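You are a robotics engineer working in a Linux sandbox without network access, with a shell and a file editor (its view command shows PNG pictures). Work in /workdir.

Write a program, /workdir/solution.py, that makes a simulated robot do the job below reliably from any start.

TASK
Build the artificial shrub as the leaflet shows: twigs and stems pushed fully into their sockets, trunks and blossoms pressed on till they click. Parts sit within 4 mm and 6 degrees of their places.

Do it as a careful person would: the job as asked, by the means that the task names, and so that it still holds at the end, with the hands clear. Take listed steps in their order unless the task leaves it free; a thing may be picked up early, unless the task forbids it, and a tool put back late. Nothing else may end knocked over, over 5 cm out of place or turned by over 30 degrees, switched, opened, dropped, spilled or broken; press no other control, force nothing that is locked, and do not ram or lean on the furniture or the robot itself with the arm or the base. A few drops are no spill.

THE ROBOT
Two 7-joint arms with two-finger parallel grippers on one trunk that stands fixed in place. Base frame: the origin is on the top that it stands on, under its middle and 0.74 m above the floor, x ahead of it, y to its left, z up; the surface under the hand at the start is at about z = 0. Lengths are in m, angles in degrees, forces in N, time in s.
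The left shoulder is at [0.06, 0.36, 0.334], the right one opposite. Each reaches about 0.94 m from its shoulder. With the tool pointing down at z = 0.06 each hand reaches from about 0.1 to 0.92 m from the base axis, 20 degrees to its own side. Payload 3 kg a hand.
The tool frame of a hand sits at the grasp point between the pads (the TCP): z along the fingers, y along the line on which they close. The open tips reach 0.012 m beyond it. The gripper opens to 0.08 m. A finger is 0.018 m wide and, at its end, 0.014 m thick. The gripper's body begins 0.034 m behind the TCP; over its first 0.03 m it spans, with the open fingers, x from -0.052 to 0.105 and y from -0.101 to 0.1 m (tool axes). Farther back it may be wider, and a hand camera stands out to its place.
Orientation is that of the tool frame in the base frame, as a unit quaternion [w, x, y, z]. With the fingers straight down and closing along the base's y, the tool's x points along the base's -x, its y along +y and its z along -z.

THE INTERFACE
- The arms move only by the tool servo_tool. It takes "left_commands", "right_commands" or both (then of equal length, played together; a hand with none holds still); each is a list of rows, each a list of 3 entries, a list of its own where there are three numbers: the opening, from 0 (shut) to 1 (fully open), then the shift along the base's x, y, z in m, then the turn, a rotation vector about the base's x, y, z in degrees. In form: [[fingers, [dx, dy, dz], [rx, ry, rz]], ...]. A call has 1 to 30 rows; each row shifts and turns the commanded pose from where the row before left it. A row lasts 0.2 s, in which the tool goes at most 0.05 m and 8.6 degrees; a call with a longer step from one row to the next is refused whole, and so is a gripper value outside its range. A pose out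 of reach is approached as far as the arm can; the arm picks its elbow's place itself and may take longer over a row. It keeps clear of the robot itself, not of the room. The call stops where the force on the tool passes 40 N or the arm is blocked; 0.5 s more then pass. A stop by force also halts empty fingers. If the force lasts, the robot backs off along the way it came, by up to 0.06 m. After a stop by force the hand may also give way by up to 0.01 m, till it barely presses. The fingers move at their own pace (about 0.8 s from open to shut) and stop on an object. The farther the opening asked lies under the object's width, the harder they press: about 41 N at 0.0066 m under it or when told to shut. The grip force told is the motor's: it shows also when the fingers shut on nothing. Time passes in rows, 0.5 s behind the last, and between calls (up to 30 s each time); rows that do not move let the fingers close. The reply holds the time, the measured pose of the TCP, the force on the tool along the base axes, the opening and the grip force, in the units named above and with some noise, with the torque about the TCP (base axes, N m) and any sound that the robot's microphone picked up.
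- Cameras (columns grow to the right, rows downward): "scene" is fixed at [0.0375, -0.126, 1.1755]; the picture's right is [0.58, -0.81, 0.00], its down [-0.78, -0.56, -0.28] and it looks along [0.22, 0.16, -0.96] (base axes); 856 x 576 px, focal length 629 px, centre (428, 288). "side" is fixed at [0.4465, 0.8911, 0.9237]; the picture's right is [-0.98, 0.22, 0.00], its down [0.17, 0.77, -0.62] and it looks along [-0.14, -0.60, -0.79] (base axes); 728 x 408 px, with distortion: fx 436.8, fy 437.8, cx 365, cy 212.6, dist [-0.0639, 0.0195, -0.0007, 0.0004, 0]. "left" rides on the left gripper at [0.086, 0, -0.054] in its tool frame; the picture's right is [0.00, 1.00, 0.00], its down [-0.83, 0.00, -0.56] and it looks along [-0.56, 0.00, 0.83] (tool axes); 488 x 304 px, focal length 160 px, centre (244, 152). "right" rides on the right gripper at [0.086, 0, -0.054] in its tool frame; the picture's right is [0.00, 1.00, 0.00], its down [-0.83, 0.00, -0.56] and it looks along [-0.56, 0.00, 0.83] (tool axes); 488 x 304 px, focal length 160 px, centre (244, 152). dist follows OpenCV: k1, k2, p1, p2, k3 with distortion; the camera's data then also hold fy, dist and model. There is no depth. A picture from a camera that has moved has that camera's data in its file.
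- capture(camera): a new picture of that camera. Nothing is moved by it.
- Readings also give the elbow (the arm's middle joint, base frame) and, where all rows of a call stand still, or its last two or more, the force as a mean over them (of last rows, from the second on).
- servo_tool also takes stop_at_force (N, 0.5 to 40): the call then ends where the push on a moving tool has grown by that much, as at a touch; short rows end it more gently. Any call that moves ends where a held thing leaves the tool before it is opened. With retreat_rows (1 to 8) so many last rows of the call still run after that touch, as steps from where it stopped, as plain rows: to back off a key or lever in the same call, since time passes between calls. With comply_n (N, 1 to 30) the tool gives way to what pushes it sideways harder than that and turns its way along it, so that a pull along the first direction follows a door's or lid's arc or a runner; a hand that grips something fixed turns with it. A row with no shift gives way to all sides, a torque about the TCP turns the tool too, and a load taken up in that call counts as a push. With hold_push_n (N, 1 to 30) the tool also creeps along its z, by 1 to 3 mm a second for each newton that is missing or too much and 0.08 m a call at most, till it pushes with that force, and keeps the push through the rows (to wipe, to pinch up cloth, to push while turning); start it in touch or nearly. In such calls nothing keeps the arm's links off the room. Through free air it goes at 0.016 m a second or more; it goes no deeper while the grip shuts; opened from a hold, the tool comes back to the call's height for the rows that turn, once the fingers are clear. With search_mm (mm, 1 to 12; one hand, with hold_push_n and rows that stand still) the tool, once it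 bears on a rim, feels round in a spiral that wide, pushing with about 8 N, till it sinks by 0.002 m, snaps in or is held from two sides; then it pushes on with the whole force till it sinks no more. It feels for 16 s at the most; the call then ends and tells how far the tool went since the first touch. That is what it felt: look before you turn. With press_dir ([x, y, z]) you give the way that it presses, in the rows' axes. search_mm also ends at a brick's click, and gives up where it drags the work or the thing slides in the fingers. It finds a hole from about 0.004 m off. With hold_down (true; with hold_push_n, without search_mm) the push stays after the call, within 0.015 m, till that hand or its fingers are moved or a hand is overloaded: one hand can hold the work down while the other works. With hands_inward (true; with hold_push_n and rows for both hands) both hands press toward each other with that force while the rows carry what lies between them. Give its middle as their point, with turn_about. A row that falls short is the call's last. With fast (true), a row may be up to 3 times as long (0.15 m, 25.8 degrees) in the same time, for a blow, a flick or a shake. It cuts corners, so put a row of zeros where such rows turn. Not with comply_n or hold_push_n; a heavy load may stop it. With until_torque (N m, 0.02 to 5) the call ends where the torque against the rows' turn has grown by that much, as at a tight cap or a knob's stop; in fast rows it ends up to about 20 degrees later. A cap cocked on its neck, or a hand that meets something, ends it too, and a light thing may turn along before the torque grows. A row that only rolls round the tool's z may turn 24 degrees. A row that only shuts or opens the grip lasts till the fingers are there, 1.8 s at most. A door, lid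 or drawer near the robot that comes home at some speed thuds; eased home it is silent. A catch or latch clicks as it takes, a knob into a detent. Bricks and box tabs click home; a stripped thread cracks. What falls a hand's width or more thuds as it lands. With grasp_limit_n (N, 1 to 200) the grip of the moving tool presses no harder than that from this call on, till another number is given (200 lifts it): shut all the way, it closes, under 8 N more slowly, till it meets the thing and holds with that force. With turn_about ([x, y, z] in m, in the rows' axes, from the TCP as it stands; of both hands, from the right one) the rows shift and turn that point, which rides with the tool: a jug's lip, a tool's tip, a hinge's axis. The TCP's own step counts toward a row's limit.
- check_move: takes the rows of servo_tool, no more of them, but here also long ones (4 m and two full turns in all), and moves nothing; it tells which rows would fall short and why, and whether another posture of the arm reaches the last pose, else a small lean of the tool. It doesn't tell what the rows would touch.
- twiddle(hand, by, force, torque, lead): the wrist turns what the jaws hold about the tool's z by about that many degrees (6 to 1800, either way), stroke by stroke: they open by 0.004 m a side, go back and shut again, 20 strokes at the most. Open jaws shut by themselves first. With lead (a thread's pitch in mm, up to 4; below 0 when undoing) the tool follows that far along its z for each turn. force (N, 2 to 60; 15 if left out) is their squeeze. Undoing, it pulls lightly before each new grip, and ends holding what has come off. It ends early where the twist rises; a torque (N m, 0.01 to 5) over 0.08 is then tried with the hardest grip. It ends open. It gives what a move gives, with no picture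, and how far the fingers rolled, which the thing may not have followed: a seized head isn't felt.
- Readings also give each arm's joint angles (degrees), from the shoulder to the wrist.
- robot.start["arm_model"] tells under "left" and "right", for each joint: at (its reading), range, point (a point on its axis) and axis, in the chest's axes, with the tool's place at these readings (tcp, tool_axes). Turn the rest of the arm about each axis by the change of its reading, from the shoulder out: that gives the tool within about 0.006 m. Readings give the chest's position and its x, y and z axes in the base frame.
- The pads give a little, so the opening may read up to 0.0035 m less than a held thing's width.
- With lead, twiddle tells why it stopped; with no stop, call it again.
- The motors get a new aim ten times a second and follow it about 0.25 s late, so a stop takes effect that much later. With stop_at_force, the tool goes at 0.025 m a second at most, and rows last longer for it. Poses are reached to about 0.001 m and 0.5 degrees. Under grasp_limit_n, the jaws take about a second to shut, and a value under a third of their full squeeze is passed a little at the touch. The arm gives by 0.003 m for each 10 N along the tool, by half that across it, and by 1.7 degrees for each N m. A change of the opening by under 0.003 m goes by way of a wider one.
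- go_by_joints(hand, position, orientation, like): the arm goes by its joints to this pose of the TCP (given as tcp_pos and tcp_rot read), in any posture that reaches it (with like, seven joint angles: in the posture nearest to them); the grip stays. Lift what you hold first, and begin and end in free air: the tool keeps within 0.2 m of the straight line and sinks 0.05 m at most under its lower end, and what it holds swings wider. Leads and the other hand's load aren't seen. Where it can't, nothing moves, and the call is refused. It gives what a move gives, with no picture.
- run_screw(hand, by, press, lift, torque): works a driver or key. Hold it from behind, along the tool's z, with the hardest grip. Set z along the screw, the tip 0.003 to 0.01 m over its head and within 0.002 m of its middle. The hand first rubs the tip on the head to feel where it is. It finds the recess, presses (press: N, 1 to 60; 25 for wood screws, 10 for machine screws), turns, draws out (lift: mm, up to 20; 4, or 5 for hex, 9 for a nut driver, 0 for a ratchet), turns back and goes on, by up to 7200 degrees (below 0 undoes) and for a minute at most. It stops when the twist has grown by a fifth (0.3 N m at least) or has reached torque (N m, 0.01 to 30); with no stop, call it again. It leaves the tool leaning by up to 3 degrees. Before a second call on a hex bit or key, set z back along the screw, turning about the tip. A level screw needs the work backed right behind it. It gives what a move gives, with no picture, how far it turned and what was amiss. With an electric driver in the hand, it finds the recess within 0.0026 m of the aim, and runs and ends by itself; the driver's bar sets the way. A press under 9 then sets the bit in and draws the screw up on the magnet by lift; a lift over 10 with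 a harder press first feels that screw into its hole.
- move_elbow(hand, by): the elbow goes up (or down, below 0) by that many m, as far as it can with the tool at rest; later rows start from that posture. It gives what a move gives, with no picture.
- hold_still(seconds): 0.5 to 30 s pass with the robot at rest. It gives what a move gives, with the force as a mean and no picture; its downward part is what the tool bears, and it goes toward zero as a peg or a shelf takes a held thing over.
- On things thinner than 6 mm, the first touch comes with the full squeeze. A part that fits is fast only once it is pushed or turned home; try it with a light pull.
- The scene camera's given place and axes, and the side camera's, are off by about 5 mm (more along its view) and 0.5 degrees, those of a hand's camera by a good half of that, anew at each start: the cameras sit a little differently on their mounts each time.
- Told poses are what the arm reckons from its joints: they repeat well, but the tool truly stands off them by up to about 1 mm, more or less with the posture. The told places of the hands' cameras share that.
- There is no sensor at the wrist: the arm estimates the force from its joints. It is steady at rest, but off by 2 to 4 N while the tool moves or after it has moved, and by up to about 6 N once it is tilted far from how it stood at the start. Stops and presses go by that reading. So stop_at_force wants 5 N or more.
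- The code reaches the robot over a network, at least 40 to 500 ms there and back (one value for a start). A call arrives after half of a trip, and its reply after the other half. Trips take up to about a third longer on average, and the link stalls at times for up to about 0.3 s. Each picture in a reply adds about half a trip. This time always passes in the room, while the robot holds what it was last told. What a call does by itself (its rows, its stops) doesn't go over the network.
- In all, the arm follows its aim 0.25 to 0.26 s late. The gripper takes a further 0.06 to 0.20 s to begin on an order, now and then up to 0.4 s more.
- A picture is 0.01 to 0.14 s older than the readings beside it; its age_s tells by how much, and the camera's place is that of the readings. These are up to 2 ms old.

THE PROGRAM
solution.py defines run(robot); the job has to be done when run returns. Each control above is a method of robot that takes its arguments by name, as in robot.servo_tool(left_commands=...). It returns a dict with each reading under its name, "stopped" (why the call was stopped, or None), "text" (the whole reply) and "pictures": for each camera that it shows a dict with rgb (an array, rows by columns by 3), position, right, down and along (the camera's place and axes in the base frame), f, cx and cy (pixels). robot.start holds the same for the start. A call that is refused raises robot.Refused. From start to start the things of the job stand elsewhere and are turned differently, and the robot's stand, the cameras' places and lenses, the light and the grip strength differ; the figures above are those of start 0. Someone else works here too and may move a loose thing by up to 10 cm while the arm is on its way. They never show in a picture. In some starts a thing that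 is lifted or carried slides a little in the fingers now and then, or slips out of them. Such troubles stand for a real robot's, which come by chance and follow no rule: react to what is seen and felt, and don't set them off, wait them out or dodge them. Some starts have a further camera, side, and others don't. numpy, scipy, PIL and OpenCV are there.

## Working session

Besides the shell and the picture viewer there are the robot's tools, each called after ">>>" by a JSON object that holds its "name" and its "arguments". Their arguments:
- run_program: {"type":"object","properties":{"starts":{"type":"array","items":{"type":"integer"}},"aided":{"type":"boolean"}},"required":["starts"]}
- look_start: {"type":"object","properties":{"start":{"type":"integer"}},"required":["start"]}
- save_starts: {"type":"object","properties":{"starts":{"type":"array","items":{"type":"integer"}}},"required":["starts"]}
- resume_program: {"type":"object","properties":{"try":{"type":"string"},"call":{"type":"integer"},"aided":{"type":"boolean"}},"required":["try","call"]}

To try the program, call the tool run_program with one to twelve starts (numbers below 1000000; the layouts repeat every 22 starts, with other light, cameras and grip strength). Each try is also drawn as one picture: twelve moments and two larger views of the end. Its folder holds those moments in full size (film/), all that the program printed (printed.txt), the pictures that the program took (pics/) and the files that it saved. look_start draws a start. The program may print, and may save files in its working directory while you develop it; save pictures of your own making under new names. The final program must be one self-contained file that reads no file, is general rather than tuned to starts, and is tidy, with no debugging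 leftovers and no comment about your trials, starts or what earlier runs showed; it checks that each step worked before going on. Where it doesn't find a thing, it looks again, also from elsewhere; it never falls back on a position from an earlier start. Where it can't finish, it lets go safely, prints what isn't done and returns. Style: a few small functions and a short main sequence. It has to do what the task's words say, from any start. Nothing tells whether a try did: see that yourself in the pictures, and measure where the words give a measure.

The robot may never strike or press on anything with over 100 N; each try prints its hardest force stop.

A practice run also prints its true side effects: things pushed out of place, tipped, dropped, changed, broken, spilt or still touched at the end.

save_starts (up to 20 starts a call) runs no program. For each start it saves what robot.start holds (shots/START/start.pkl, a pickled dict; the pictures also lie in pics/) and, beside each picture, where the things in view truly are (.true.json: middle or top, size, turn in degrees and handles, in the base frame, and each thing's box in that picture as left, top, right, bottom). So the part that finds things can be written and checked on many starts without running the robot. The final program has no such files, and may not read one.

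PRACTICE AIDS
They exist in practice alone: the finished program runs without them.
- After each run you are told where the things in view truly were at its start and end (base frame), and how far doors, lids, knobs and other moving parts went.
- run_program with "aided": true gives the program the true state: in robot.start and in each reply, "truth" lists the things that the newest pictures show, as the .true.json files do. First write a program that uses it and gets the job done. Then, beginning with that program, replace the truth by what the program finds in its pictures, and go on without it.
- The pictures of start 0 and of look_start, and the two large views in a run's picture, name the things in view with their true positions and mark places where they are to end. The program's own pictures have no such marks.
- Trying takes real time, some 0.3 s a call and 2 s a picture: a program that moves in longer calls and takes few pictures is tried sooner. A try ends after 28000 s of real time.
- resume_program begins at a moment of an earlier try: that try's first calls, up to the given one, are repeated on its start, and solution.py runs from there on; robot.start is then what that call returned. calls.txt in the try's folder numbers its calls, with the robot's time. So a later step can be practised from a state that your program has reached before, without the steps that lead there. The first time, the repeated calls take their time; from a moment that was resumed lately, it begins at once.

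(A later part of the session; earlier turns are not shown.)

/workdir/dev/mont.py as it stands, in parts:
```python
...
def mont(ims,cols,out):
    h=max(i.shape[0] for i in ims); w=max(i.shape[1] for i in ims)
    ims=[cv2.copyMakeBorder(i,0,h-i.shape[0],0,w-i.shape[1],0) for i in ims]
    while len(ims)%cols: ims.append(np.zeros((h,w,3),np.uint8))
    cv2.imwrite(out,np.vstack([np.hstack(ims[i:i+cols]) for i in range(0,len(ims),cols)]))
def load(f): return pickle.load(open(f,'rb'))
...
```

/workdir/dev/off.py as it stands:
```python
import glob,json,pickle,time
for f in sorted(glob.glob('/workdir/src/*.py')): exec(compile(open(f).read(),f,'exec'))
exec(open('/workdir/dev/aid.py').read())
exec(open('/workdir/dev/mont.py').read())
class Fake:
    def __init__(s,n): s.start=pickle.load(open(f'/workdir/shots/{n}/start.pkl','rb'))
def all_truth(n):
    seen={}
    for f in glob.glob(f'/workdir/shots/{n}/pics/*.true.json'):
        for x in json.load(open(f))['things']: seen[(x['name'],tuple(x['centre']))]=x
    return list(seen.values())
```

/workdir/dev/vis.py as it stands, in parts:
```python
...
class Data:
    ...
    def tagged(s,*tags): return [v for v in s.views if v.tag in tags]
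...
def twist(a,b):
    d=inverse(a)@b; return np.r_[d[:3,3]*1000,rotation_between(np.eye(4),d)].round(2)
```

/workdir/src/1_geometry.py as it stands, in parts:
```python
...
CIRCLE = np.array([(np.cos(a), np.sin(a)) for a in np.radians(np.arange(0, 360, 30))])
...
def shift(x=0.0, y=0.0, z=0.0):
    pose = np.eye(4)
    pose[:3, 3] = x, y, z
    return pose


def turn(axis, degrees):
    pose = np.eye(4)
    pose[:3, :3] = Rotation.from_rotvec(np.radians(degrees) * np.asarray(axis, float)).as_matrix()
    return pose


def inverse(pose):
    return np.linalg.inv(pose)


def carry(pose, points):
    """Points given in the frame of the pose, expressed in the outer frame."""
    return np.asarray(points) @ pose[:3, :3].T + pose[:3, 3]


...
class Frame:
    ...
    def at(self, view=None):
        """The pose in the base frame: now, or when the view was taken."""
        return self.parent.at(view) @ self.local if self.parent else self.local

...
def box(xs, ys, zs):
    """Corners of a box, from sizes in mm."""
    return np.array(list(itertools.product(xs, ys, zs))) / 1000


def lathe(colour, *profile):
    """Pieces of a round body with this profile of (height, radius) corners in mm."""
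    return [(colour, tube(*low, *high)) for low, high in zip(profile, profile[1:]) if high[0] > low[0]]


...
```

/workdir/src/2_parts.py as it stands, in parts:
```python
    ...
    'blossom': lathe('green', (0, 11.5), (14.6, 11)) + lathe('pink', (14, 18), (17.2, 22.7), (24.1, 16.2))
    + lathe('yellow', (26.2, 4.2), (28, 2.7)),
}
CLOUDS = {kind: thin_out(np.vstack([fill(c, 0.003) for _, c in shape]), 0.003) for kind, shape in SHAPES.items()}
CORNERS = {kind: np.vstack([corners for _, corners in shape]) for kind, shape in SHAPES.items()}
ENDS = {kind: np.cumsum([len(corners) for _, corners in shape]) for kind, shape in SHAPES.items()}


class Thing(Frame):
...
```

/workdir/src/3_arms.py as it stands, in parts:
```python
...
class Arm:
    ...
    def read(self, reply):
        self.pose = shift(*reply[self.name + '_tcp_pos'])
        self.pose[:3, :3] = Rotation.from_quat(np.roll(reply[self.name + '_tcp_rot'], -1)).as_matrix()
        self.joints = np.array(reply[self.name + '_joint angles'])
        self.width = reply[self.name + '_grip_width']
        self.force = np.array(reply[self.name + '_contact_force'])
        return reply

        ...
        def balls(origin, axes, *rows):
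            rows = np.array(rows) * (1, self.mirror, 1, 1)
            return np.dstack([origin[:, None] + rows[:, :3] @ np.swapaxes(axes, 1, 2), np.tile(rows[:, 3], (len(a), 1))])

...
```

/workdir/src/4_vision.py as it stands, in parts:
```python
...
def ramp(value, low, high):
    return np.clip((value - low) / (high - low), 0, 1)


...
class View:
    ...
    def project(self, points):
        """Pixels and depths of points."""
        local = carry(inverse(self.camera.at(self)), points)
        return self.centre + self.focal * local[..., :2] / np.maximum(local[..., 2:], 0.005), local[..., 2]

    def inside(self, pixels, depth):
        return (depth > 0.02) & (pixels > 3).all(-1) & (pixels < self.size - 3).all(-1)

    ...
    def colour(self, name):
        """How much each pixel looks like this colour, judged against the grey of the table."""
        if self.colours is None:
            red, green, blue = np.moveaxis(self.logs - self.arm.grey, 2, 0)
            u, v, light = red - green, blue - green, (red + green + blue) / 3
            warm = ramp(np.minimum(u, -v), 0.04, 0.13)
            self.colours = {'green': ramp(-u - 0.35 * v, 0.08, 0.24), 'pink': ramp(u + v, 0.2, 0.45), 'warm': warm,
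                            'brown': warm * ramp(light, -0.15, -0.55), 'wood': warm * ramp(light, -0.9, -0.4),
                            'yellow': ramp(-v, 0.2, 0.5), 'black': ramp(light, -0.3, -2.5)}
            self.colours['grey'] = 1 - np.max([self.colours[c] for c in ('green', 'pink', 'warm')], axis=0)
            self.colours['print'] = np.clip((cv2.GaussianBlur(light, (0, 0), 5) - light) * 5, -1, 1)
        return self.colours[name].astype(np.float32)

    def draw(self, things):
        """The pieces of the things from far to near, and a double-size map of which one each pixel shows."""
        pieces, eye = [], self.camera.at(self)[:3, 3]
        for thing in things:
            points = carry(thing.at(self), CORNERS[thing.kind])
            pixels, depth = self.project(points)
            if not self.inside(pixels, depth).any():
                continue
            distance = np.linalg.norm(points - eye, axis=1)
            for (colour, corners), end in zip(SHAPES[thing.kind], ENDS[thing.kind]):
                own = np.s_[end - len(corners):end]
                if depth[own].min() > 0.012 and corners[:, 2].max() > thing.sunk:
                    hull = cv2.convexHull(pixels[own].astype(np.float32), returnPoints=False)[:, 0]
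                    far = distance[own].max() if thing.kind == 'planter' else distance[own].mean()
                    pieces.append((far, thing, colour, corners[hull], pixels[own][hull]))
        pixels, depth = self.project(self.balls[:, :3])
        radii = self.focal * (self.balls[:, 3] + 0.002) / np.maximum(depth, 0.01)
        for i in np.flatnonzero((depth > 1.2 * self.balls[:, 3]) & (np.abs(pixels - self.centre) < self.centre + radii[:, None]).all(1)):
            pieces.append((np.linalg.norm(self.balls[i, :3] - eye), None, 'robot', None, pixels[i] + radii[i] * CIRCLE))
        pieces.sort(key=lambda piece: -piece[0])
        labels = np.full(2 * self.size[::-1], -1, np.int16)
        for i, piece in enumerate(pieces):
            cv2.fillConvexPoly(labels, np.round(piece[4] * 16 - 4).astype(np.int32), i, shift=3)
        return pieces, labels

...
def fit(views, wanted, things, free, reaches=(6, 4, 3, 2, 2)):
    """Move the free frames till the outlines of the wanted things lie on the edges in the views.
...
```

>>> {"name": "run_program", "arguments": {"starts": [28,29,2,13,3,8,11,17], "aided": true}}

```text
start 28: the program ran to its end; ended at 54 s after 43 calls; force stops 0; side effects: none; picture: runs/022_start28/film.png
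truly, at the start (base frame, m): green moss ring middle [0.119, -0.598, 0.008], turned -28.0 degrees; leafy twig middle [0.38, 0.307, 0.076], turned -42.0 degrees; leafy twig middle [0.462, 0.18, 0.086], turned -29.0 degrees; leafy twig middle [0.488, 0.092, 0.086], turned -29.0 degrees; leafy twig middle [0.513, 0.003, 0.086], turned -29.0 degrees; flower stem middle [0.43, -0.345, 0.045], turned 88.0 degrees; flower stem middle [0.378, -0.515, 0.017], turned 137.0 degrees; flower stem middle [0.242, -0.551, 0.045], turned 20.0 degrees; long lower trunk middle [0.232, 0.259, 0.053], turned -177.0 degrees; short upper trunk middle [0.167, 0.057, 0.04], turned -93.0 degrees; pink camellia blossom middle [0.166, -0.178, 0.015], turned -169.0 degrees; pink camellia blossom middle [0.438, -0.232, 0.015], turned -150.0 degrees; pink camellia blossom middle [0.218, -0.299, 0.015], turned -178.0 degrees; leaflet middle [0.604, -0.439, 0.133], turned -87.0 degrees; twig block middle [0.475, 0.136, 0.013], turned -74.0 degrees; stem block middle [0.35, -0.373, 0.013], turned -93.0 degrees
truly, at the end (base frame, m): green moss ring middle [0.119, -0.598, 0.008], turned -28.0 degrees; leafy twig middle [0.38, 0.307, 0.076], turned -42.0 degrees; leafy twig middle [0.462, 0.18, 0.086], turned -29.0 degrees; leafy twig middle [0.488, 0.092, 0.086], turned -29.0 degrees; leafy twig middle [0.513, 0.003, 0.086], turned -29.0 degrees; flower stem middle [0.43, -0.345, 0.045], turned 88.0 degrees; flower stem middle [0.378, -0.515, 0.017], turned 137.0 degrees; flower stem middle [0.242, -0.551, 0.045], turned 20.0 degrees; long lower trunk middle [0.232, 0.259, 0.053], turned -177.0 degrees; short upper trunk middle [0.167, 0.057, 0.04], turned -93.0 degrees; pink camellia blossom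 middle [0.166, -0.178, 0.015], turned -169.0 degrees; pink camellia blossom middle [0.438, -0.232, 0.015], turned -150.0 degrees; pink camellia blossom middle [0.218, -0.299, 0.015], turned -178.0 degrees
survey 37.46907687187195 18:26:49

start 29: the program ran to its end; ended at 61 s after 46 calls; force stops 0; side effects: none; picture: runs/022_start29/film.png
truly, at the start (base frame, m): green moss ring middle [0.443, -0.117, 0.008], turned 105.0 degrees; leafy twig middle [0.536, 0.578, 0.076], turned -173.0 degrees; leafy twig middle [0.357, 0.456, 0.086], turned -52.0 degrees; leafy twig middle [0.459, 0.092, 0.076], turned 161.0 degrees; leafy twig middle [0.119, 0.139, 0.076], turned -28.0 degrees; flower stem middle [0.255, -0.119, 0.045], turned 156.0 degrees; flower stem middle [0.447, -0.02, 0.045], turned 104.0 degrees; flower stem middle [0.39, -0.303, 0.045], turned 100.0 degrees; long lower trunk middle [0.115, 0.491, 0.033], turned -40.0 degrees; short upper trunk middle [0.444, 0.203, 0.04], turned -66.0 degrees; pink camellia blossom middle [0.16, -0.254, 0.015], turned 45.0 degrees; pink camellia blossom middle [0.458, -0.214, 0.015], turned -90.0 degrees; pink camellia blossom middle [0.16, 0.036, 0.015], turned 98.0 degrees; leaflet middle [0.619, -0.202, 0.133], turned -92.0 degrees; twig block middle [0.351, 0.411, 0.013], turned -97.0 degrees; weighted white planter middle [0.32, 0.15, 0.04], turned -90.0 degrees
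truly, at the end (base frame, m): green moss ring middle [0.443, -0.117, 0.008], turned 105.0 degrees; leafy twig middle [0.536, 0.578, 0.076], turned -173.0 degrees; leafy twig middle [0.357, 0.456, 0.086], turned -52.0 degrees; leafy twig middle [0.459, 0.092, 0.076], turned 161.0 degrees; leafy twig middle [0.119, 0.139, 0.076], turned -28.0 degrees; flower stem middle [0.255, -0.119, 0.045], turned 156.0 degrees; flower stem middle [0.447, -0.02, 0.045], turned 104.0 degrees; flower stem middle [0.39, -0.303, 0.045], turned 100.0 degrees; long lower trunk middle [0.115, 0.491, 0.033], turned -40.0 degrees; short upper trunk middle [0.444, 0.203, 0.04], turned -66.0 degrees; pink camellia blossom middle [0.16, -0.254, 0.015], turned 45.0 degrees; pink camellia blossom middle [0.458, -0.214, 0.015], turned -90.0 degrees; pink camellia blossom middle [0.16, 0.036, 0.015], turned 98.0 degrees
survey 42.903844118118286 18:27:19

start 2: the program ran to its end; ended at 65 s after 48 calls; force stops 0; side effects: none; picture: runs/022_start2/film.png
truly, at the start (base frame, m): green moss ring middle [0.399, -0.625, 0.008], turned 55.0 degrees; leafy twig middle [0.49, 0.353, 0.076], turned 171.0 degrees; leafy twig middle [0.505, 0.184, 0.076], turned -153.0 degrees; leafy twig middle [0.36, 0.063, 0.086], turned -45.0 degrees; leafy twig middle [0.469, -0.101, 0.076], turned 96.0 degrees; flower stem middle [0.442, -0.505, 0.045], turned -177.0 degrees; flower stem middle [0.146, -0.214, 0.045], turned 34.0 degrees; flower stem middle [0.203, -0.399, 0.045], turned -44.0 degrees; long lower trunk middle [0.12, 0.163, 0.053], turned -130.0 degrees; short upper trunk middle [0.152, -0.119, 0.04], turned -33.0 degrees; pink camellia blossom middle [0.157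, -0.027, 0.015], turned -27.0 degrees; pink camellia blossom middle [0.449, -0.408, 0.015], turned 6.0 degrees; pink camellia blossom middle [0.222, -0.579, 0.015], turned 19.0 degrees; stem block middle [0.36, -0.39, 0.013], turned -90.0 degrees; weighted white planter middle [0.32, -0.15, 0.04], turned -90.0 degrees; leaflet middle [0.599, -0.435, 0.133], turned -89.0 degrees
truly, at the end (base frame, m): green moss ring middle [0.399, -0.625, 0.008], turned 55.0 degrees; leafy twig middle [0.49, 0.353, 0.076], turned 171.0 degrees; leafy twig middle [0.505, 0.184, 0.076], turned -153.0 degrees; leafy twig middle [0.36, 0.063, 0.086], turned -45.0 degrees; leafy twig middle [0.469, -0.101, 0.076], turned 96.0 degrees; flower stem middle [0.442, -0.505, 0.045], turned -177.0 degrees; flower stem middle [0.146, -0.214, 0.045], turned 34.0 degrees; flower stem middle [0.203, -0.399, 0.045], turned -44.0 degrees; long lower trunk middle [0.12, 0.163, 0.053], turned -130.0 degrees; short upper trunk middle [0.152, -0.119, 0.04], turned -33.0 degrees; pink camellia blossom middle [0.157, -0.027, 0.015], turned -27.0 degrees; pink camellia blossom middle [0.449, -0.408, 0.015], turned 6.0 degrees; pink camellia blossom middle [0.222, -0.579, 0.015], turned 19.0 degrees
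survey 45.12505006790161 18:27:15

start 13: the program ran to its end; ended at 62 s after 49 calls; force stops 0; side effects: none; picture: runs/022_start13/film.png
truly, at the start (base frame, m): green moss ring middle [0.229, -0.369, 0.008], turned -117.0 degrees; leafy twig middle [0.536, 0.481, 0.076], turned -144.0 degrees; leafy twig middle [0.508, 0.361, 0.086], turned -47.0 degrees; leafy twig middle [0.335, 0.199, 0.076], turned 170.0 degrees; leafy twig middle [0.46, 0.071, 0.076], turned 68.0 degrees; flower stem middle [0.305, -0.108, 0.045], turned 95.0 degrees; flower stem middle [0.286, -0.249, 0.045], turned -76.0 degrees; flower stem middle [0.409, -0.361, 0.045], turned 159.0 degrees; long lower trunk middle [0.23, 0.442, 0.053], turned -45.0 degrees; short upper trunk middle [0.214, 0.081, 0.04], turned 74.0 degrees; pink camellia blossom middle [0.438, -0.241, 0.015], turned -85.0 degrees; pink camellia blossom middle [0.159, -0.055, 0.015], turned -30.0 degrees; pink camellia blossom middle [0.047, -0.207, 0.015], turned -161.0 degrees; leaflet middle [0.612, -0.303, 0.133], turned -90.0 degrees; stem block middle [0.36, -0.19, 0.013], turned -90.0 degrees; weighted white planter middle [0.32, 0.05, 0.04], turned -90.0 degrees
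truly, at the end (base frame, m): green moss ring middle [0.229, -0.369, 0.008], turned -117.0 degrees; leafy twig middle [0.536, 0.481, 0.076], turned -144.0 degrees; leafy twig middle [0.508, 0.361, 0.086], turned -47.0 degrees; leafy twig middle [0.335, 0.199, 0.076], turned 170.0 degrees; leafy twig middle [0.46, 0.071, 0.076], turned 68.0 degrees; flower stem middle [0.305, -0.108, 0.045], turned 95.0 degrees; flower stem middle [0.286, -0.249, 0.045], turned -76.0 degrees; flower stem middle [0.409, -0.361, 0.045], turned 159.0 degrees; long lower trunk middle [0.23, 0.442, 0.053], turned -45.0 degrees; short upper trunk middle [0.214, 0.081, 0.04], turned 74.0 degrees; pink camellia blossom middle [0.438, -0.241, 0.015], turned -85.0 degrees; pink camellia blossom middle [0.159, -0.055, 0.015], turned -30.0 degrees; pink camellia blossom middle [0.047, -0.207, 0.015], turned -161.0 degrees
survey 42.86012530326843 18:27:18

start 3: the program ran to its end; ended at 67 s after 45 calls; force stops 0; side effects: none; picture: runs/022_start3/film.png
truly, at the start (base frame, m): green moss ring middle [0.275, -0.426, 0.008], turned 79.0 degrees; leafy twig middle [0.377, 0.462, 0.076], turned -50.0 degrees; leafy twig middle [0.352, 0.246, 0.086], turned -51.0 degrees; leafy twig middle [0.462, 0.122, 0.076], turned -90.0 degrees; leafy twig middle [0.144, 0.024, 0.076], turned 60.0 degrees; flower stem middle [0.267, -0.255, 0.045], turned 129.0 degrees; flower stem middle [0.073, -0.206, 0.045], turned -151.0 degrees; flower stem middle [0.368, -0.452, 0.045], turned 173.0 degrees; long lower trunk middle [0.073, 0.218, 0.053], turned -115.0 degrees; short upper trunk middle [0.44, -0.012, 0.04], turned 26.0 degrees; pink camellia blossom middle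 [0.464, -0.127, 0.015], turned -38.0 degrees; pink camellia blossom middle [0.175, -0.142, 0.015], turned 171.0 degrees; pink camellia blossom middle [0.197, -0.532, 0.015], turned 74.0 degrees; leaflet middle [0.599, -0.411, 0.133], turned -98.0 degrees; stem block middle [0.386, -0.32, 0.013], turned -104.0 degrees; weighted white planter middle [0.32, -0.05, 0.04], turned -90.0 degrees
truly, at the end (base frame, m): green moss ring middle [0.275, -0.426, 0.008], turned 79.0 degrees; leafy twig middle [0.377, 0.462, 0.076], turned -50.0 degrees; leafy twig middle [0.352, 0.246, 0.086], turned -51.0 degrees; leafy twig middle [0.462, 0.122, 0.076], turned -90.0 degrees; leafy twig middle [0.144, 0.024, 0.076], turned 60.0 degrees; flower stem middle [0.267, -0.255, 0.045], turned 129.0 degrees; flower stem middle [0.073, -0.206, 0.045], turned -151.0 degrees; flower stem middle [0.368, -0.452, 0.045], turned 173.0 degrees; long lower trunk middle [0.073, 0.218, 0.053], turned -115.0 degrees; short upper trunk middle [0.44, -0.012, 0.04], turned 26.0 degrees; pink camellia blossom middle [0.464, -0.127, 0.015], turned -38.0 degrees; pink camellia blossom middle [0.175, -0.142, 0.015], turned 171.0 degrees; pink camellia blossom middle [0.197, -0.532, 0.015], turned 74.0 degrees
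survey 43.57273769378662 18:27:14

start 8: the program ran to its end; ended at 50 s after 45 calls; force stops 0; side effects: none; picture: runs/022_start8/film.png
truly, at the start (base frame, m): green moss ring middle [0.215, -0.073, 0.008], turned 131.0 degrees; leafy twig middle [0.219, 0.634, 0.076], turned -56.0 degrees; leafy twig middle [0.555, 0.515, 0.076], turned -59.0 degrees; leafy twig middle [0.458, 0.092, 0.076], turned 172.0 degrees; leafy twig middle [0.386, 0.338, 0.076], turned 11.0 degrees; flower stem middle [0.298, 0.021, 0.045], turned 81.0 degrees; flower stem middle [0.361, -0.334, 0.045], turned -148.0 degrees; flower stem middle [0.416, -0.044, 0.045], turned -4.0 degrees; long lower trunk middle [0.129, 0.491, 0.053], turned 152.0 degrees; short upper trunk middle [0.152, 0.074, 0.04], turned -121.0 degrees; pink camellia blossom middle [0.173, 0.179, 0.015], turned -56.0 degrees; pink camellia blossom middle [0.136, -0.251, 0.015], turned -134.0 degrees; pink camellia blossom middle [0.179, -0.173, 0.015], turned -85.0 degrees; leaflet middle [0.604, -0.195, 0.133], turned -89.0 degrees; weighted white planter middle [0.32, 0.15, 0.04], turned -90.0 degrees; stem block middle [0.328, -0.082, 0.013], turned -96.0 degrees
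truly, at the end (base frame, m): green moss ring middle [0.215, -0.073, 0.008], turned 131.0 degrees; leafy twig middle [0.219, 0.634, 0.076], turned -56.0 degrees; leafy twig middle [0.555, 0.515, 0.076], turned -59.0 degrees; leafy twig middle [0.458, 0.092, 0.076], turned 172.0 degrees; leafy twig middle [0.386, 0.338, 0.076], turned 11.0 degrees; flower stem middle [0.298, 0.021, 0.045], turned 81.0 degrees; flower stem middle [0.361, -0.334, 0.045], turned -148.0 degrees; flower stem middle [0.416, -0.044, 0.045], turned -4.0 degrees; long lower trunk middle [0.129, 0.491, 0.053], turned 152.0 degrees; short upper trunk middle [0.152, 0.074, 0.04], turned -121.0 degrees; pink camellia blossom middle [0.173, 0.179, 0.015], turned -56.0 degrees; pink camellia blossom middle [0.136, -0.251, 0.015], turned -134.0 degrees; pink camellia blossom middle [0.179, -0.173, 0.015], turned -85.0 degrees
survey 34.77846121788025 18:26:43

start 11: the program ran to its end; ended at 51 s after 44 calls; force stops 0; side effects: none; picture: runs/022_start11/film.png
truly, at the start (base frame, m): green moss ring middle [0.164, -0.252, 0.008], turned -154.0 degrees; leafy twig middle [0.573, 0.459, 0.076], turned -165.0 degrees; leafy twig middle [0.14, 0.154, 0.076], turned -55.0 degrees; leafy twig middle [0.509, 0.275, 0.076], turned 2.0 degrees; leafy twig middle [0.33, 0.58, 0.076], turned -12.0 degrees; flower stem middle [0.296, 0.005, 0.045], turned -163.0 degrees; flower stem middle [0.346, -0.305, 0.045], turned -31.0 degrees; flower stem middle [0.421, -0.161, 0.055], turned -51.0 degrees; long lower trunk middle [0.177, 0.526, 0.053], turned -33.0 degrees; short upper trunk middle [0.317, 0.423, 0.04], turned 95.0 degrees; pink camellia blossom middle [0.038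, -0.091, 0.015], turned -14.0 degrees; pink camellia blossom middle [0.209, -0.09, 0.015], turned -130.0 degrees; pink camellia blossom middle [0.179, 0.001, 0.015], turned -24.0 degrees; leaflet middle [0.583, -0.253, 0.133], turned -89.0 degrees; weighted white planter middle [0.32, 0.15, 0.04], turned -90.0 degrees; twig block middle [0.37, 0.42, 0.013], turned -90.0 degrees
truly, at the end (base frame, m): green moss ring middle [0.164, -0.252, 0.008], turned -154.0 degrees; leafy twig middle [0.573, 0.459, 0.076], turned -165.0 degrees; leafy twig middle [0.14, 0.154, 0.076], turned -55.0 degrees; leafy twig middle [0.509, 0.275, 0.076], turned 2.0 degrees; leafy twig middle [0.33, 0.58, 0.076], turned -12.0 degrees; flower stem middle [0.296, 0.005, 0.045], turned -163.0 degrees; flower stem middle [0.346, -0.305, 0.045], turned -31.0 degrees; flower stem middle [0.421, -0.161, 0.055], turned -51.0 degrees; long lower trunk middle [0.177, 0.526, 0.053], turned -33.0 degrees; short upper trunk middle [0.317, 0.423, 0.04], turned 95.0 degrees; pink camellia blossom middle [0.038, -0.091, 0.015], turned -14.0 degrees; pink camellia blossom middle [0.209, -0.09, 0.015], turned -130.0 degrees; pink camellia blossom middle [0.179, 0.001, 0.015], turned -24.0 degrees
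survey 36.629358530044556 18:26:45

start 17: the program ran to its end; ended at 58 s after 46 calls; force stops 0; side effects: none; picture: runs/022_start17/film.png
truly, at the start (base frame, m): green moss ring middle [0.139, -0.087, 0.008], turned 62.0 degrees; leafy twig middle [0.376, 0.613, 0.076], turned 3.0 degrees; leafy twig middle [0.584, 0.461, 0.076], turned -141.0 degrees; leafy twig middle [0.486, 0.338, 0.086], turned -64.0 degrees; leafy twig middle [0.457, 0.251, 0.086], turned -64.0 degrees; flower stem middle [0.178, 0.039, 0.045], turned 178.0 degrees; flower stem middle [0.412, -0.095, 0.045], turned -111.0 degrees; flower stem middle [0.411, -0.268, 0.045], turned 113.0 degrees; long lower trunk middle [0.14, 0.144, 0.053], turned 146.0 degrees; short upper trunk middle [0.21, 0.538, 0.04], turned -139.0 degrees; pink camellia blossom middle [0.275, -0.013, 0.015], turned -107.0 degrees; pink camellia blossom middle [0.287, -0.359, 0.015], turned 117.0 degrees; pink camellia blossom middle [0.066, -0.226, 0.015], turned 46.0 degrees; leaflet middle [0.585, -0.192, 0.133], turned -88.0 degrees; twig block middle [0.501, 0.382, 0.013], turned -109.0 degrees; stem block middle [0.356, -0.075, 0.013], turned -90.0 degrees
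truly, at the end (base frame, m): green moss ring middle [0.139, -0.087, 0.008], turned 62.0 degrees; leafy twig middle [0.376, 0.613, 0.076], turned 3.0 degrees; leafy twig middle [0.584, 0.461, 0.076], turned -141.0 degrees; leafy twig middle [0.486, 0.338, 0.086], turned -64.0 degrees; leafy twig middle [0.457, 0.251, 0.086], turned -64.0 degrees; flower stem middle [0.178, 0.039, 0.045], turned 178.0 degrees; flower stem middle [0.412, -0.095, 0.045], turned -111.0 degrees; flower stem middle [0.411, -0.268, 0.045], turned 113.0 degrees; long lower trunk middle [0.14, 0.144, 0.053], turned 146.0 degrees; short upper trunk middle [0.21, 0.538, 0.04], turned -139.0 degrees; pink camellia blossom middle [0.275, -0.013, 0.015], turned -107.0 degrees; pink camellia blossom middle [0.287, -0.359, 0.015], turned 117.0 degrees; pink camellia blossom middle [0.066, -0.226, 0.015], turned 46.0 degrees
survey 40.73378801345825 18:26:51
```

```bash
ls /workdir/runs | tail -9
```

```text
021_start7
022_start11
022_start13
022_start17
022_start2
022_start28
022_start29
022_start3
022_start8
```

```bash
cd /workdir
cat > src/5_finding.py <<'E'
# ---------------------------------------------------------------- finding

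CHANNELS = 'green', 'brown', 'pink', 'wood'
TABLE = np.array([(-0.06, -0.8, 0), (0.7, 0.8, 0.17)])


class Volume:
    """How much each place in a box looks like each colour, in all the views in which nothing known hides it."""
    STEP = 0.004

    def __init__(self, views, known, box=TABLE):
        self.origin, self.size = box[0], np.round((box[1] - box[0]) / self.STEP).astype(int)
        total = np.zeros((*self.size[::-1], len(CHANNELS)), np.float32)
        self.seen = np.zeros(self.size[::-1], np.float32)
        for view in views:
            clear = cv2.erode(np.float32(view.draw(known)[1][::2, ::2] < 0), np.ones((3, 3)))
            logs = np.log(np.dstack([view.colour(name) for name in CHANNELS]) * 0.85 + 0.15) * clear[..., None]
            lens = np.c_[np.diag((view.focal, view.focal, 0))[:, :2], (*view.centre - 0.5, 1), 0 * Z]
            matrix = lens @ inverse(view.camera.at(view)) @ shift(*self.origin) @ np.diag((self.STEP,) * 3 + (1,))
            for k in range(self.size[2]):
                plane = np.c_[matrix[:, :2], matrix[:, 3] + k * matrix[:, 2]]
                ahead = plane[2, 0] * np.arange(self.size[0]) + plane[2, 1] * np.arange(self.size[1])[:, None] > 0.03 - plane[2, 2]
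                for sums, image in ((total, logs), (self.seen, clear)):
                    layer = cv2.warpPerspective(image, plane, self.size[:2], flags=cv2.INTER_LINEAR | cv2.WARP_INVERSE_MAP)
                    cv2.accumulate(layer, sums[k], ahead.view(np.uint8))
        self.values = (np.exp((total + 0.5 * np.log(0.15)) / (self.seen[..., None] + 0.5)) - 0.15) / 0.85
        self.values[self.seen < 1.9] = 0

    def cells(self, points):
        index = np.clip(np.round((points - self.origin) / self.STEP).astype(int), 0, self.size - 1)
        return index[..., 2], index[..., 1], index[..., 0]

    def points(self, mask):
        return np.argwhere(mask)[:, ::-1] * self.STEP + self.origin


E
cat > tmp/a.py <<'E'
exec(open('/workdir/dev/vis.py').read())
ims=[]
for run in('022_start28','022_start29'):
    d=Data(run); vs=d.tagged('survey')
    fit(vs,[d.pot],[d.pot],{a.camera:(4,.5) for a in d.arms.values()},(6,4,3,2,2))
    t=time.time(); V=Volume(vs,[]); print(time.time()-t)
    m=V.values.max(0)
    im=np.dstack([m[...,2]*.8,m[...,0],np.maximum(m[...,1],m[...,2])]); ims.append(cv2.resize((255*np.clip(im,0,1)).astype(np.uint8).transpose(1,0,2)[::-1,::-1],None,fx=2.4,fy=2.4))
    im=np.dstack([np.minimum(V.seen[2]/8,1)*.5,m[...,3],m[...,3]]); ims.append(cv2.resize((255*np.clip(im,0,1)).astype(np.uint8).transpose(1,0,2)[::-1,::-1],None,fx=2.4,fy=2.4))
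mont(ims,2,'/workdir/tmp/a.png')
E
python3 tmp/a.py
```

```text
1.8477792739868164
1.8919904232025146
```

View /workdir/tmp/a.png

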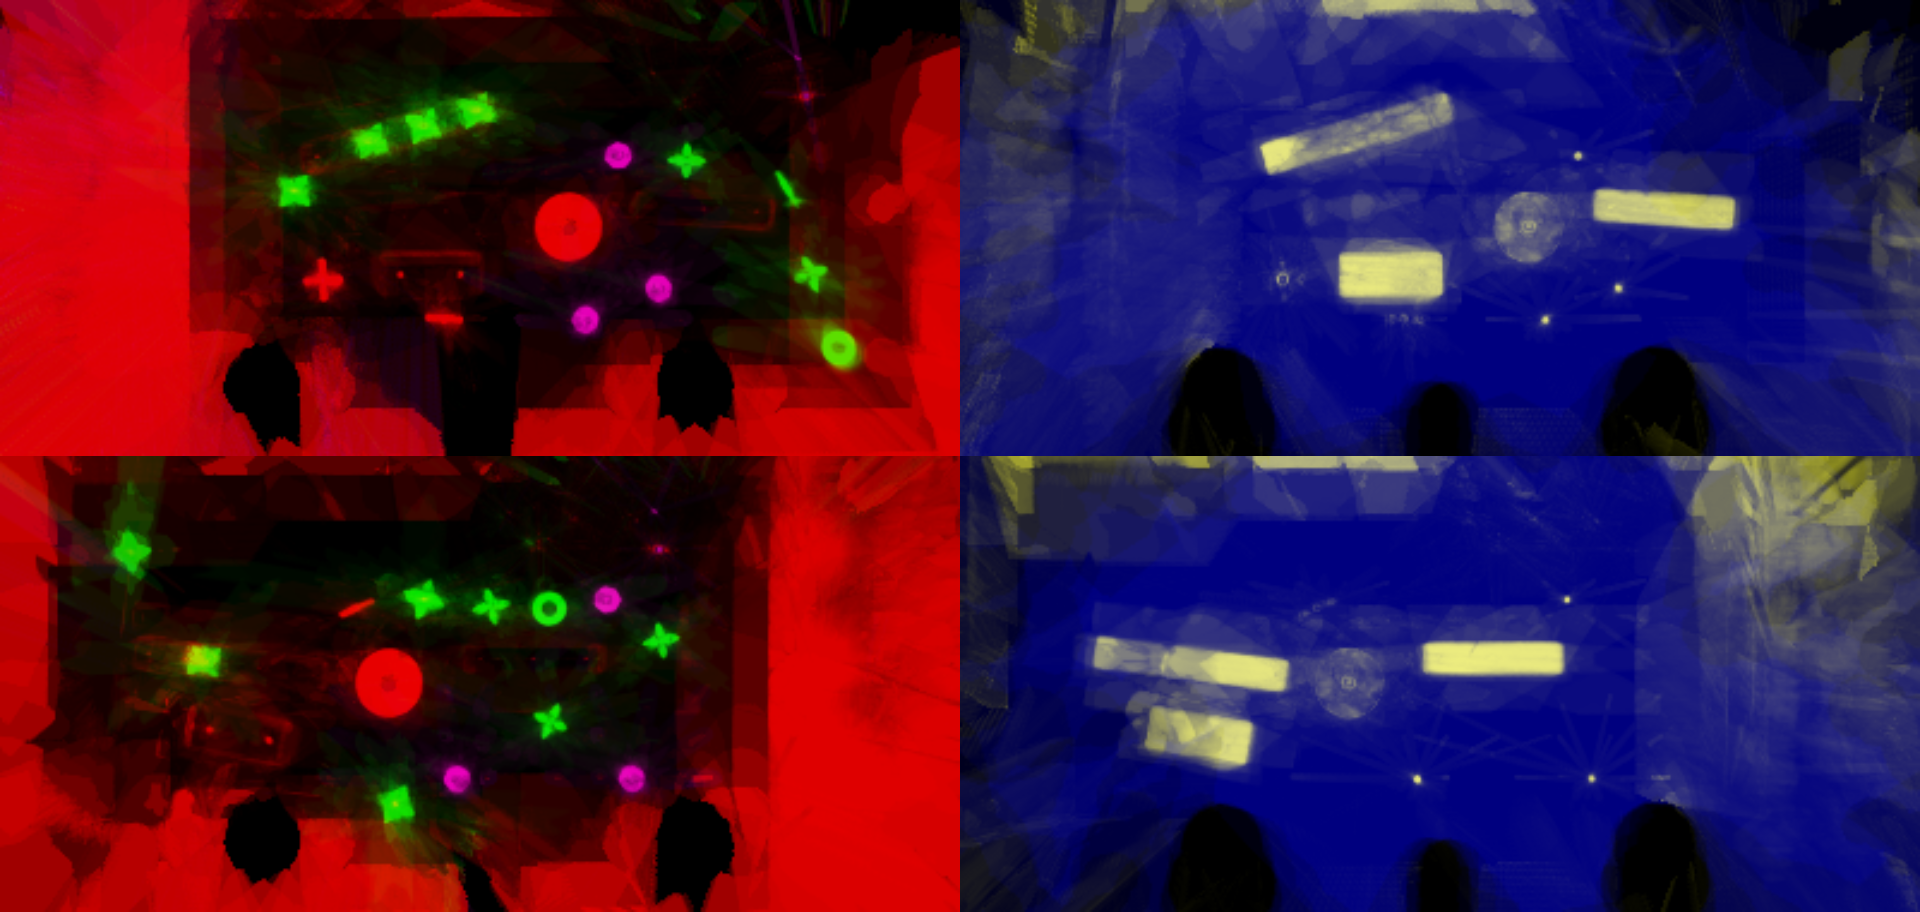

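```bash
cd /workdir && cat > tmp/a.py <<'E'
exec(open('/workdir/dev/vis.py').read())
d=Data('022_start29'); vs=d.tagged('survey'); ims=[]
for v in vs[:8]:
    im=(255*(v.image[...,::-1]/255)**.6).astype(np.uint8).copy()
    lab=v.draw([])[1][::2,::2]>=0
    im[cv2.morphologyEx(lab.astype(np.uint8),cv2.MORPH_GRADIENT,np.ones((2,2)))>0]=(255,255,0)
    p,z=v.project(np.array([.115,.491,.033])); cv2.circle(im,tuple(p.astype(int)),25,(0,0,255),1)
    ims.append(im)
for v in vs[:8]: ims.append((255*np.dstack([v.colour('wood'),v.colour('green'),v.colour('brown')])).astype(np.uint8))
mont(ims,4,'/workdir/tmp/a.png')
E
python3 tmp/a.py
```

```text
(no output)
```

View /workdir/tmp/a.png

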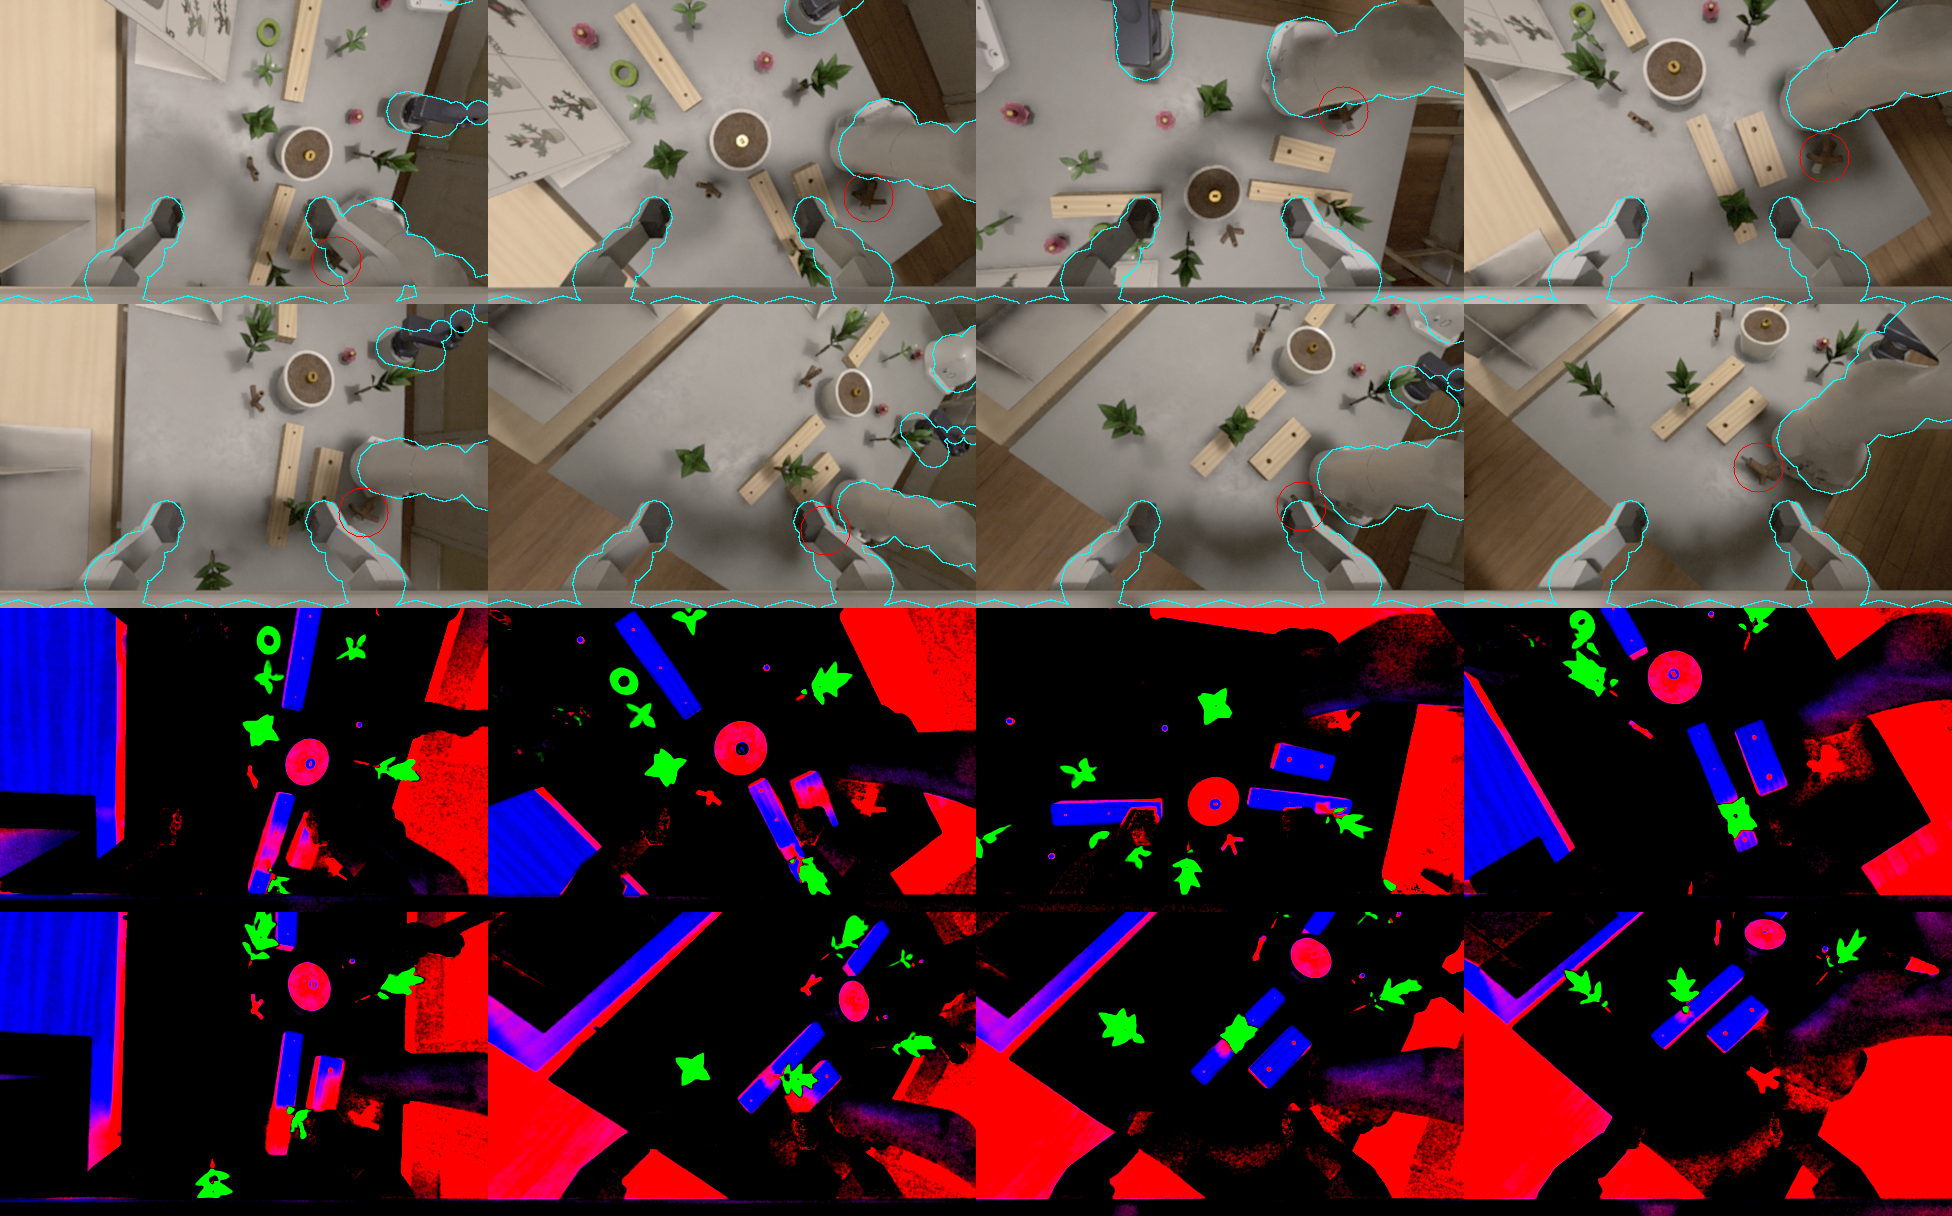

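```bash
cd /workdir && cat > tmp/a.py <<'E'
exec(open('/workdir/dev/vis.py').read())
d=Data('022_start29'); vs=d.tagged('survey'); ims=[]
P=np.array([.115,.491,.033])
for v in vs:
    p,z=v.project(P); lab=v.draw([])[1][::2,::2]>=0
    if v.inside(p,z): print(v.arm.name,p.round(),z.round(2),'brown',v.colour('brown')[int(p[1]),int(p[0])].round(2),'hidden',lab[int(p[1]),int(p[0])])
V=Volume(vs,[]); print(V.values[V.cells(P)],V.seen[V.cells(P)])
E
python3 tmp/a.py
```

```text
left [337. 262.] 0.52 brown 1.0 hidden True
left [381. 198.] 0.44 brown 1.0 hidden False
left [368. 112.] 0.42 brown 1.0 hidden False
left [360. 158.] 0.38 brown 1.0 hidden False
left [363. 209.] 0.46 brown 1.0 hidden False
left [338. 226.] 0.47 brown 0.0 hidden True
left [326. 202.] 0.39 brown 0.0 hidden True
left [295. 164.] 0.38 brown 1.0 hidden False
[0.     0.8136 0.     0.    ] 5.0
```

```bash
cd /workdir && cat > tmp/a.py <<'E'
exec(open('/workdir/dev/vis.py').read())
d=Data('022_start29'); vs=d.tagged('survey'); ims=[]
P=np.array([.115,.491,.033])
old={a:a.camera.local.copy() for a in d.arms.values()}
print(fit(vs,[d.pot],[d.pot],{a.camera:(4,.5) for a in d.arms.values()},(6,4,3,2,2))[0])
for a in old: print(twist(old[a],a.camera.local))
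V=Volume(vs,[]); print(V.values[V.cells(P)],V.seen[V.cells(P)])
m=V.values.max(0); c=V.cells(P); print(m[c[1],c[2]],c, m.shape)
im=np.dstack([m[...,2]*.8,m[...,0],np.maximum(m[...,1],m[...,2])]); cv2.imwrite('tmp/a.png',cv2.resize((255*np.clip(im,0,1)).astype(np.uint8).transpose(1,0,2)[::-1,::-1],None,fx=2.4,fy=2.4))
E
python3 tmp/a.py
```

```text
0.5497258749900699
[-0.54  0.02 -3.28 -0.17  0.06  0.05]
[-2.71 -3.55 -0.6  -0.1   0.14 -0.15]
[0.     0.8136 0.     0.0003] 5.0
[0.0004 0.8136 0.0071 0.0065] (array(8), array(323), array(44)) (400, 190, 4)
```

View /workdir/tmp/a.png

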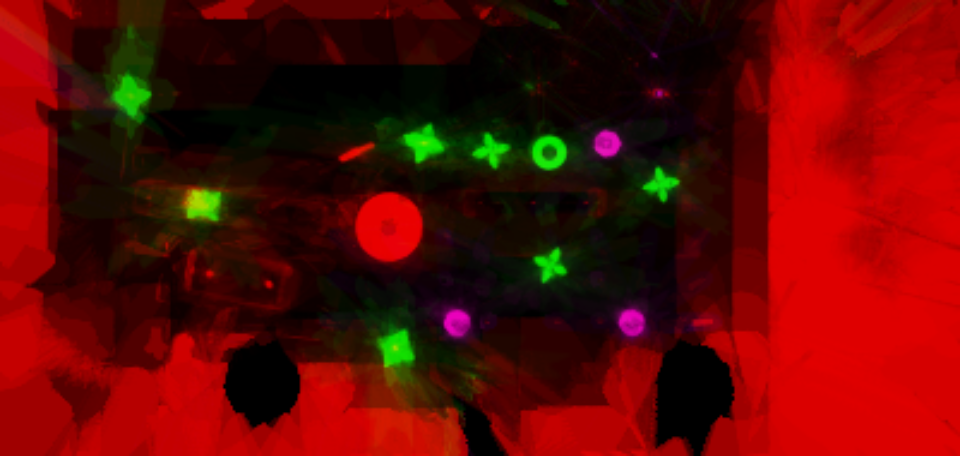

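```bash
cd /workdir && python3 - <<'E'
import glob,json,collections
c=collections.Counter(); L=[]
for n in range(22):
    seen={}
    for f in glob.glob(f'shots/{n}/pics/*.true.json'):
        for x in json.load(open(f))['things']: seen[(x['name'],tuple(x['centre']))]=x
    for x in seen.values():
        if x['centre'][0]<.72: c[x['name'],tuple(x['size'])]+=1
        if x['name']=='leaflet' and x['centre'][0]<.72: L.append((x['centre'][:2],x['yaw']))
print(c); print(L)
s=open('src/4_vision.py').read()
a=s.index("        pixels, depth = self.project(self.balls[:, :3])"); b=s.index("        pieces.sort(")
s=s[:a]+"        pieces += self.robot_pieces()\n"+s[b:]
s=s.replace('''    def draw(self, things):''','''    def robot_pieces(self):
        """The outlines of the balls that stand for the robot."""
        rays, radii = self.balls[:, :3] - self.camera.at(self)[:3, 3], self.balls[:, 3] + 0.002
        distance = np.linalg.norm(rays, axis=1)
        side = np.cross(rays, (0.3, 0.5, 0.8))
        axes = np.stack([side, np.cross(rays / distance[:, None], side)], 1) / np.linalg.norm(side, axis=1)[:, None, None]
        widths = radii / np.sqrt(np.maximum(1 - (radii / distance) ** 2, 0.1))
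        pixels, depth = self.project(self.balls[:, None, :3] + CIRCLE @ axes * widths[:, None, None])
        shown = np.flatnonzero(self.inside(pixels, depth).any(1))
        return [(distance[i], None, 'robot', None, cv2.convexHull(np.float32(pixels[i]))[:, 0]) for i in shown]

    def draw(self, things):''')
s=s.replace('''            self.colours['print'] = np.clip((cv2.GaussianBlur(light, (0, 0), 5) - light) * 5, -1, 1)
''','''            self.colours['ink'] = ramp(cv2.medianBlur(np.uint8(light * 50 + 190), 15) - (light * 50 + 190), 1, 8)
            wide = cv2.morphologyEx(self.colours['brown'], cv2.MORPH_OPEN, np.ones((25, 25)))
            self.colours['bark'] = self.colours['brown'] - 0.7 * wide
''')
open('src/4_vision.py','w').write(s)
s=open('src/2_parts.py').read()
s=s.replace('''    + lathe('yellow', (26.2, 4.2), (28, 2.7)),
''','''    + lathe('yellow', (26.2, 4.2), (28, 2.7)),
    'twig block': [('wood', box((x, x + 40), (-25, 25), (0, 26))) for x in range(-160, 160, 40)],
    'stem block': [('wood', box((x, x + 46), (-25, 25), (0, 26))) for x in range(-115, 115, 46)],
    'trunk block': [('wood', box((x, x + 34), (-35, 35), (0, 30))) for x in range(-85, 85, 34)],
    'leaflet': [('ink', carry(shift(y=-0.0965) @ turn(X, -29.5), box((x, x + 30), (0,), (z, z + 30.4))))
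                for x in range(-210, 210, 30) for z in np.arange(10) * 30.4],
''')
open('src/2_parts.py','w').write(s)
E
cat > tmp/a.py <<'E'
exec(open('/workdir/dev/vis.py').read())
CHANNELS='green','bark','ink','warm'
ims=[]
for run in('022_start28','022_start29','022_start2'):
    d=Data(run); vs=d.tagged('survey')
    fit(vs,[d.pot],[d.pot],{a.camera:(4,.5) for a in d.arms.values()},(6,4,3,2,2))
    t=time.time(); V=Volume(vs,[],np.array([(-0.06, -0.8, 0), (0.7, 0.8, 0.28)])); print(time.time()-t)
    t=[t for t in d.truth if t['name']=='leaflet'][0]; T=shift(*t['centre'][:2])@turn(Z,t['yaw'])
    g=np.mgrid[-.25:.25:.001,-.02:.33:.001].transpose(2,1,0)[::-1]
    for off in(0,.008):
        P=carry(T@shift(y=-.0965+off)@turn(X,-29.5),np.dstack([g[...,0],0*g[...,0],g[...,1]]))
        ims.append(np.dstack([(255*V.values[V.cells(P)][...,2]).astype(np.uint8)]*3))
    m=V.values[...,2][:,np.abs(V.origin[1]+np.arange(V.size[1])*.004-t['centre'][1])<.18].mean(1)[::-1,90:]
    ims.append(np.dstack([cv2.resize((np.clip(m*900,0,255)).astype(np.uint8),None,fx=5,fy=5)]*3))
mont(ims,3,'/workdir/tmp/a.png')
E
python3 tmp/a.py
```

```text
Counter({('leafy twig', (0.075, 0.077, 0.152)): 88, ('flower stem', (0.07, 0.068, 0.089)): 66, ('pink camellia blossom', (0.046, 0.046, 0.029)): 66, ('green moss ring', (0.054, 0.054, 0.016)): 22, ('long lower trunk', (0.077, 0.072, 0.106)): 22, ('short upper trunk', (0.069, 0.021, 0.08)): 22, ('leaflet', (0.42, 0.193, 0.265)): 22, ('stem block', (0.23, 0.05, 0.026)): 17, ('twig block', (0.32, 0.05, 0.026)): 12, ('weighted white planter', (0.129, 0.129, 0.08)): 12})
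[([0.615, -0.193], -88.0), ([0.613, -0.264], -89.0), ([0.599, -0.435], -89.0), ([0.599, -0.411], -98.0), ([0.618, -0.39], -89.0), ([0.622, -0.275], -89.0), ([0.604, -0.44], -87.0), ([0.619, -0.202], -92.0), ([0.604, -0.195], -89.0), ([0.607, -0.362], -88.0), ([0.614, -0.304], -91.0), ([0.583, -0.253], -89.0), ([0.592, -0.379], -93.0), ([0.612, -0.303], -90.0), ([0.6, -0.329], -90.0), ([0.61, -0.504], -89.0), ([0.563, -0.433], -95.0), ([0.585, -0.192], -88.0), ([0.619, -0.263], -92.0), ([0.609, -0.334], -93.0), ([0.578, -0.363], -90.0), ([0.553, -0.306], -91.0)]
2.6831214427948
3.0337796211242676
3.0611562728881836
```

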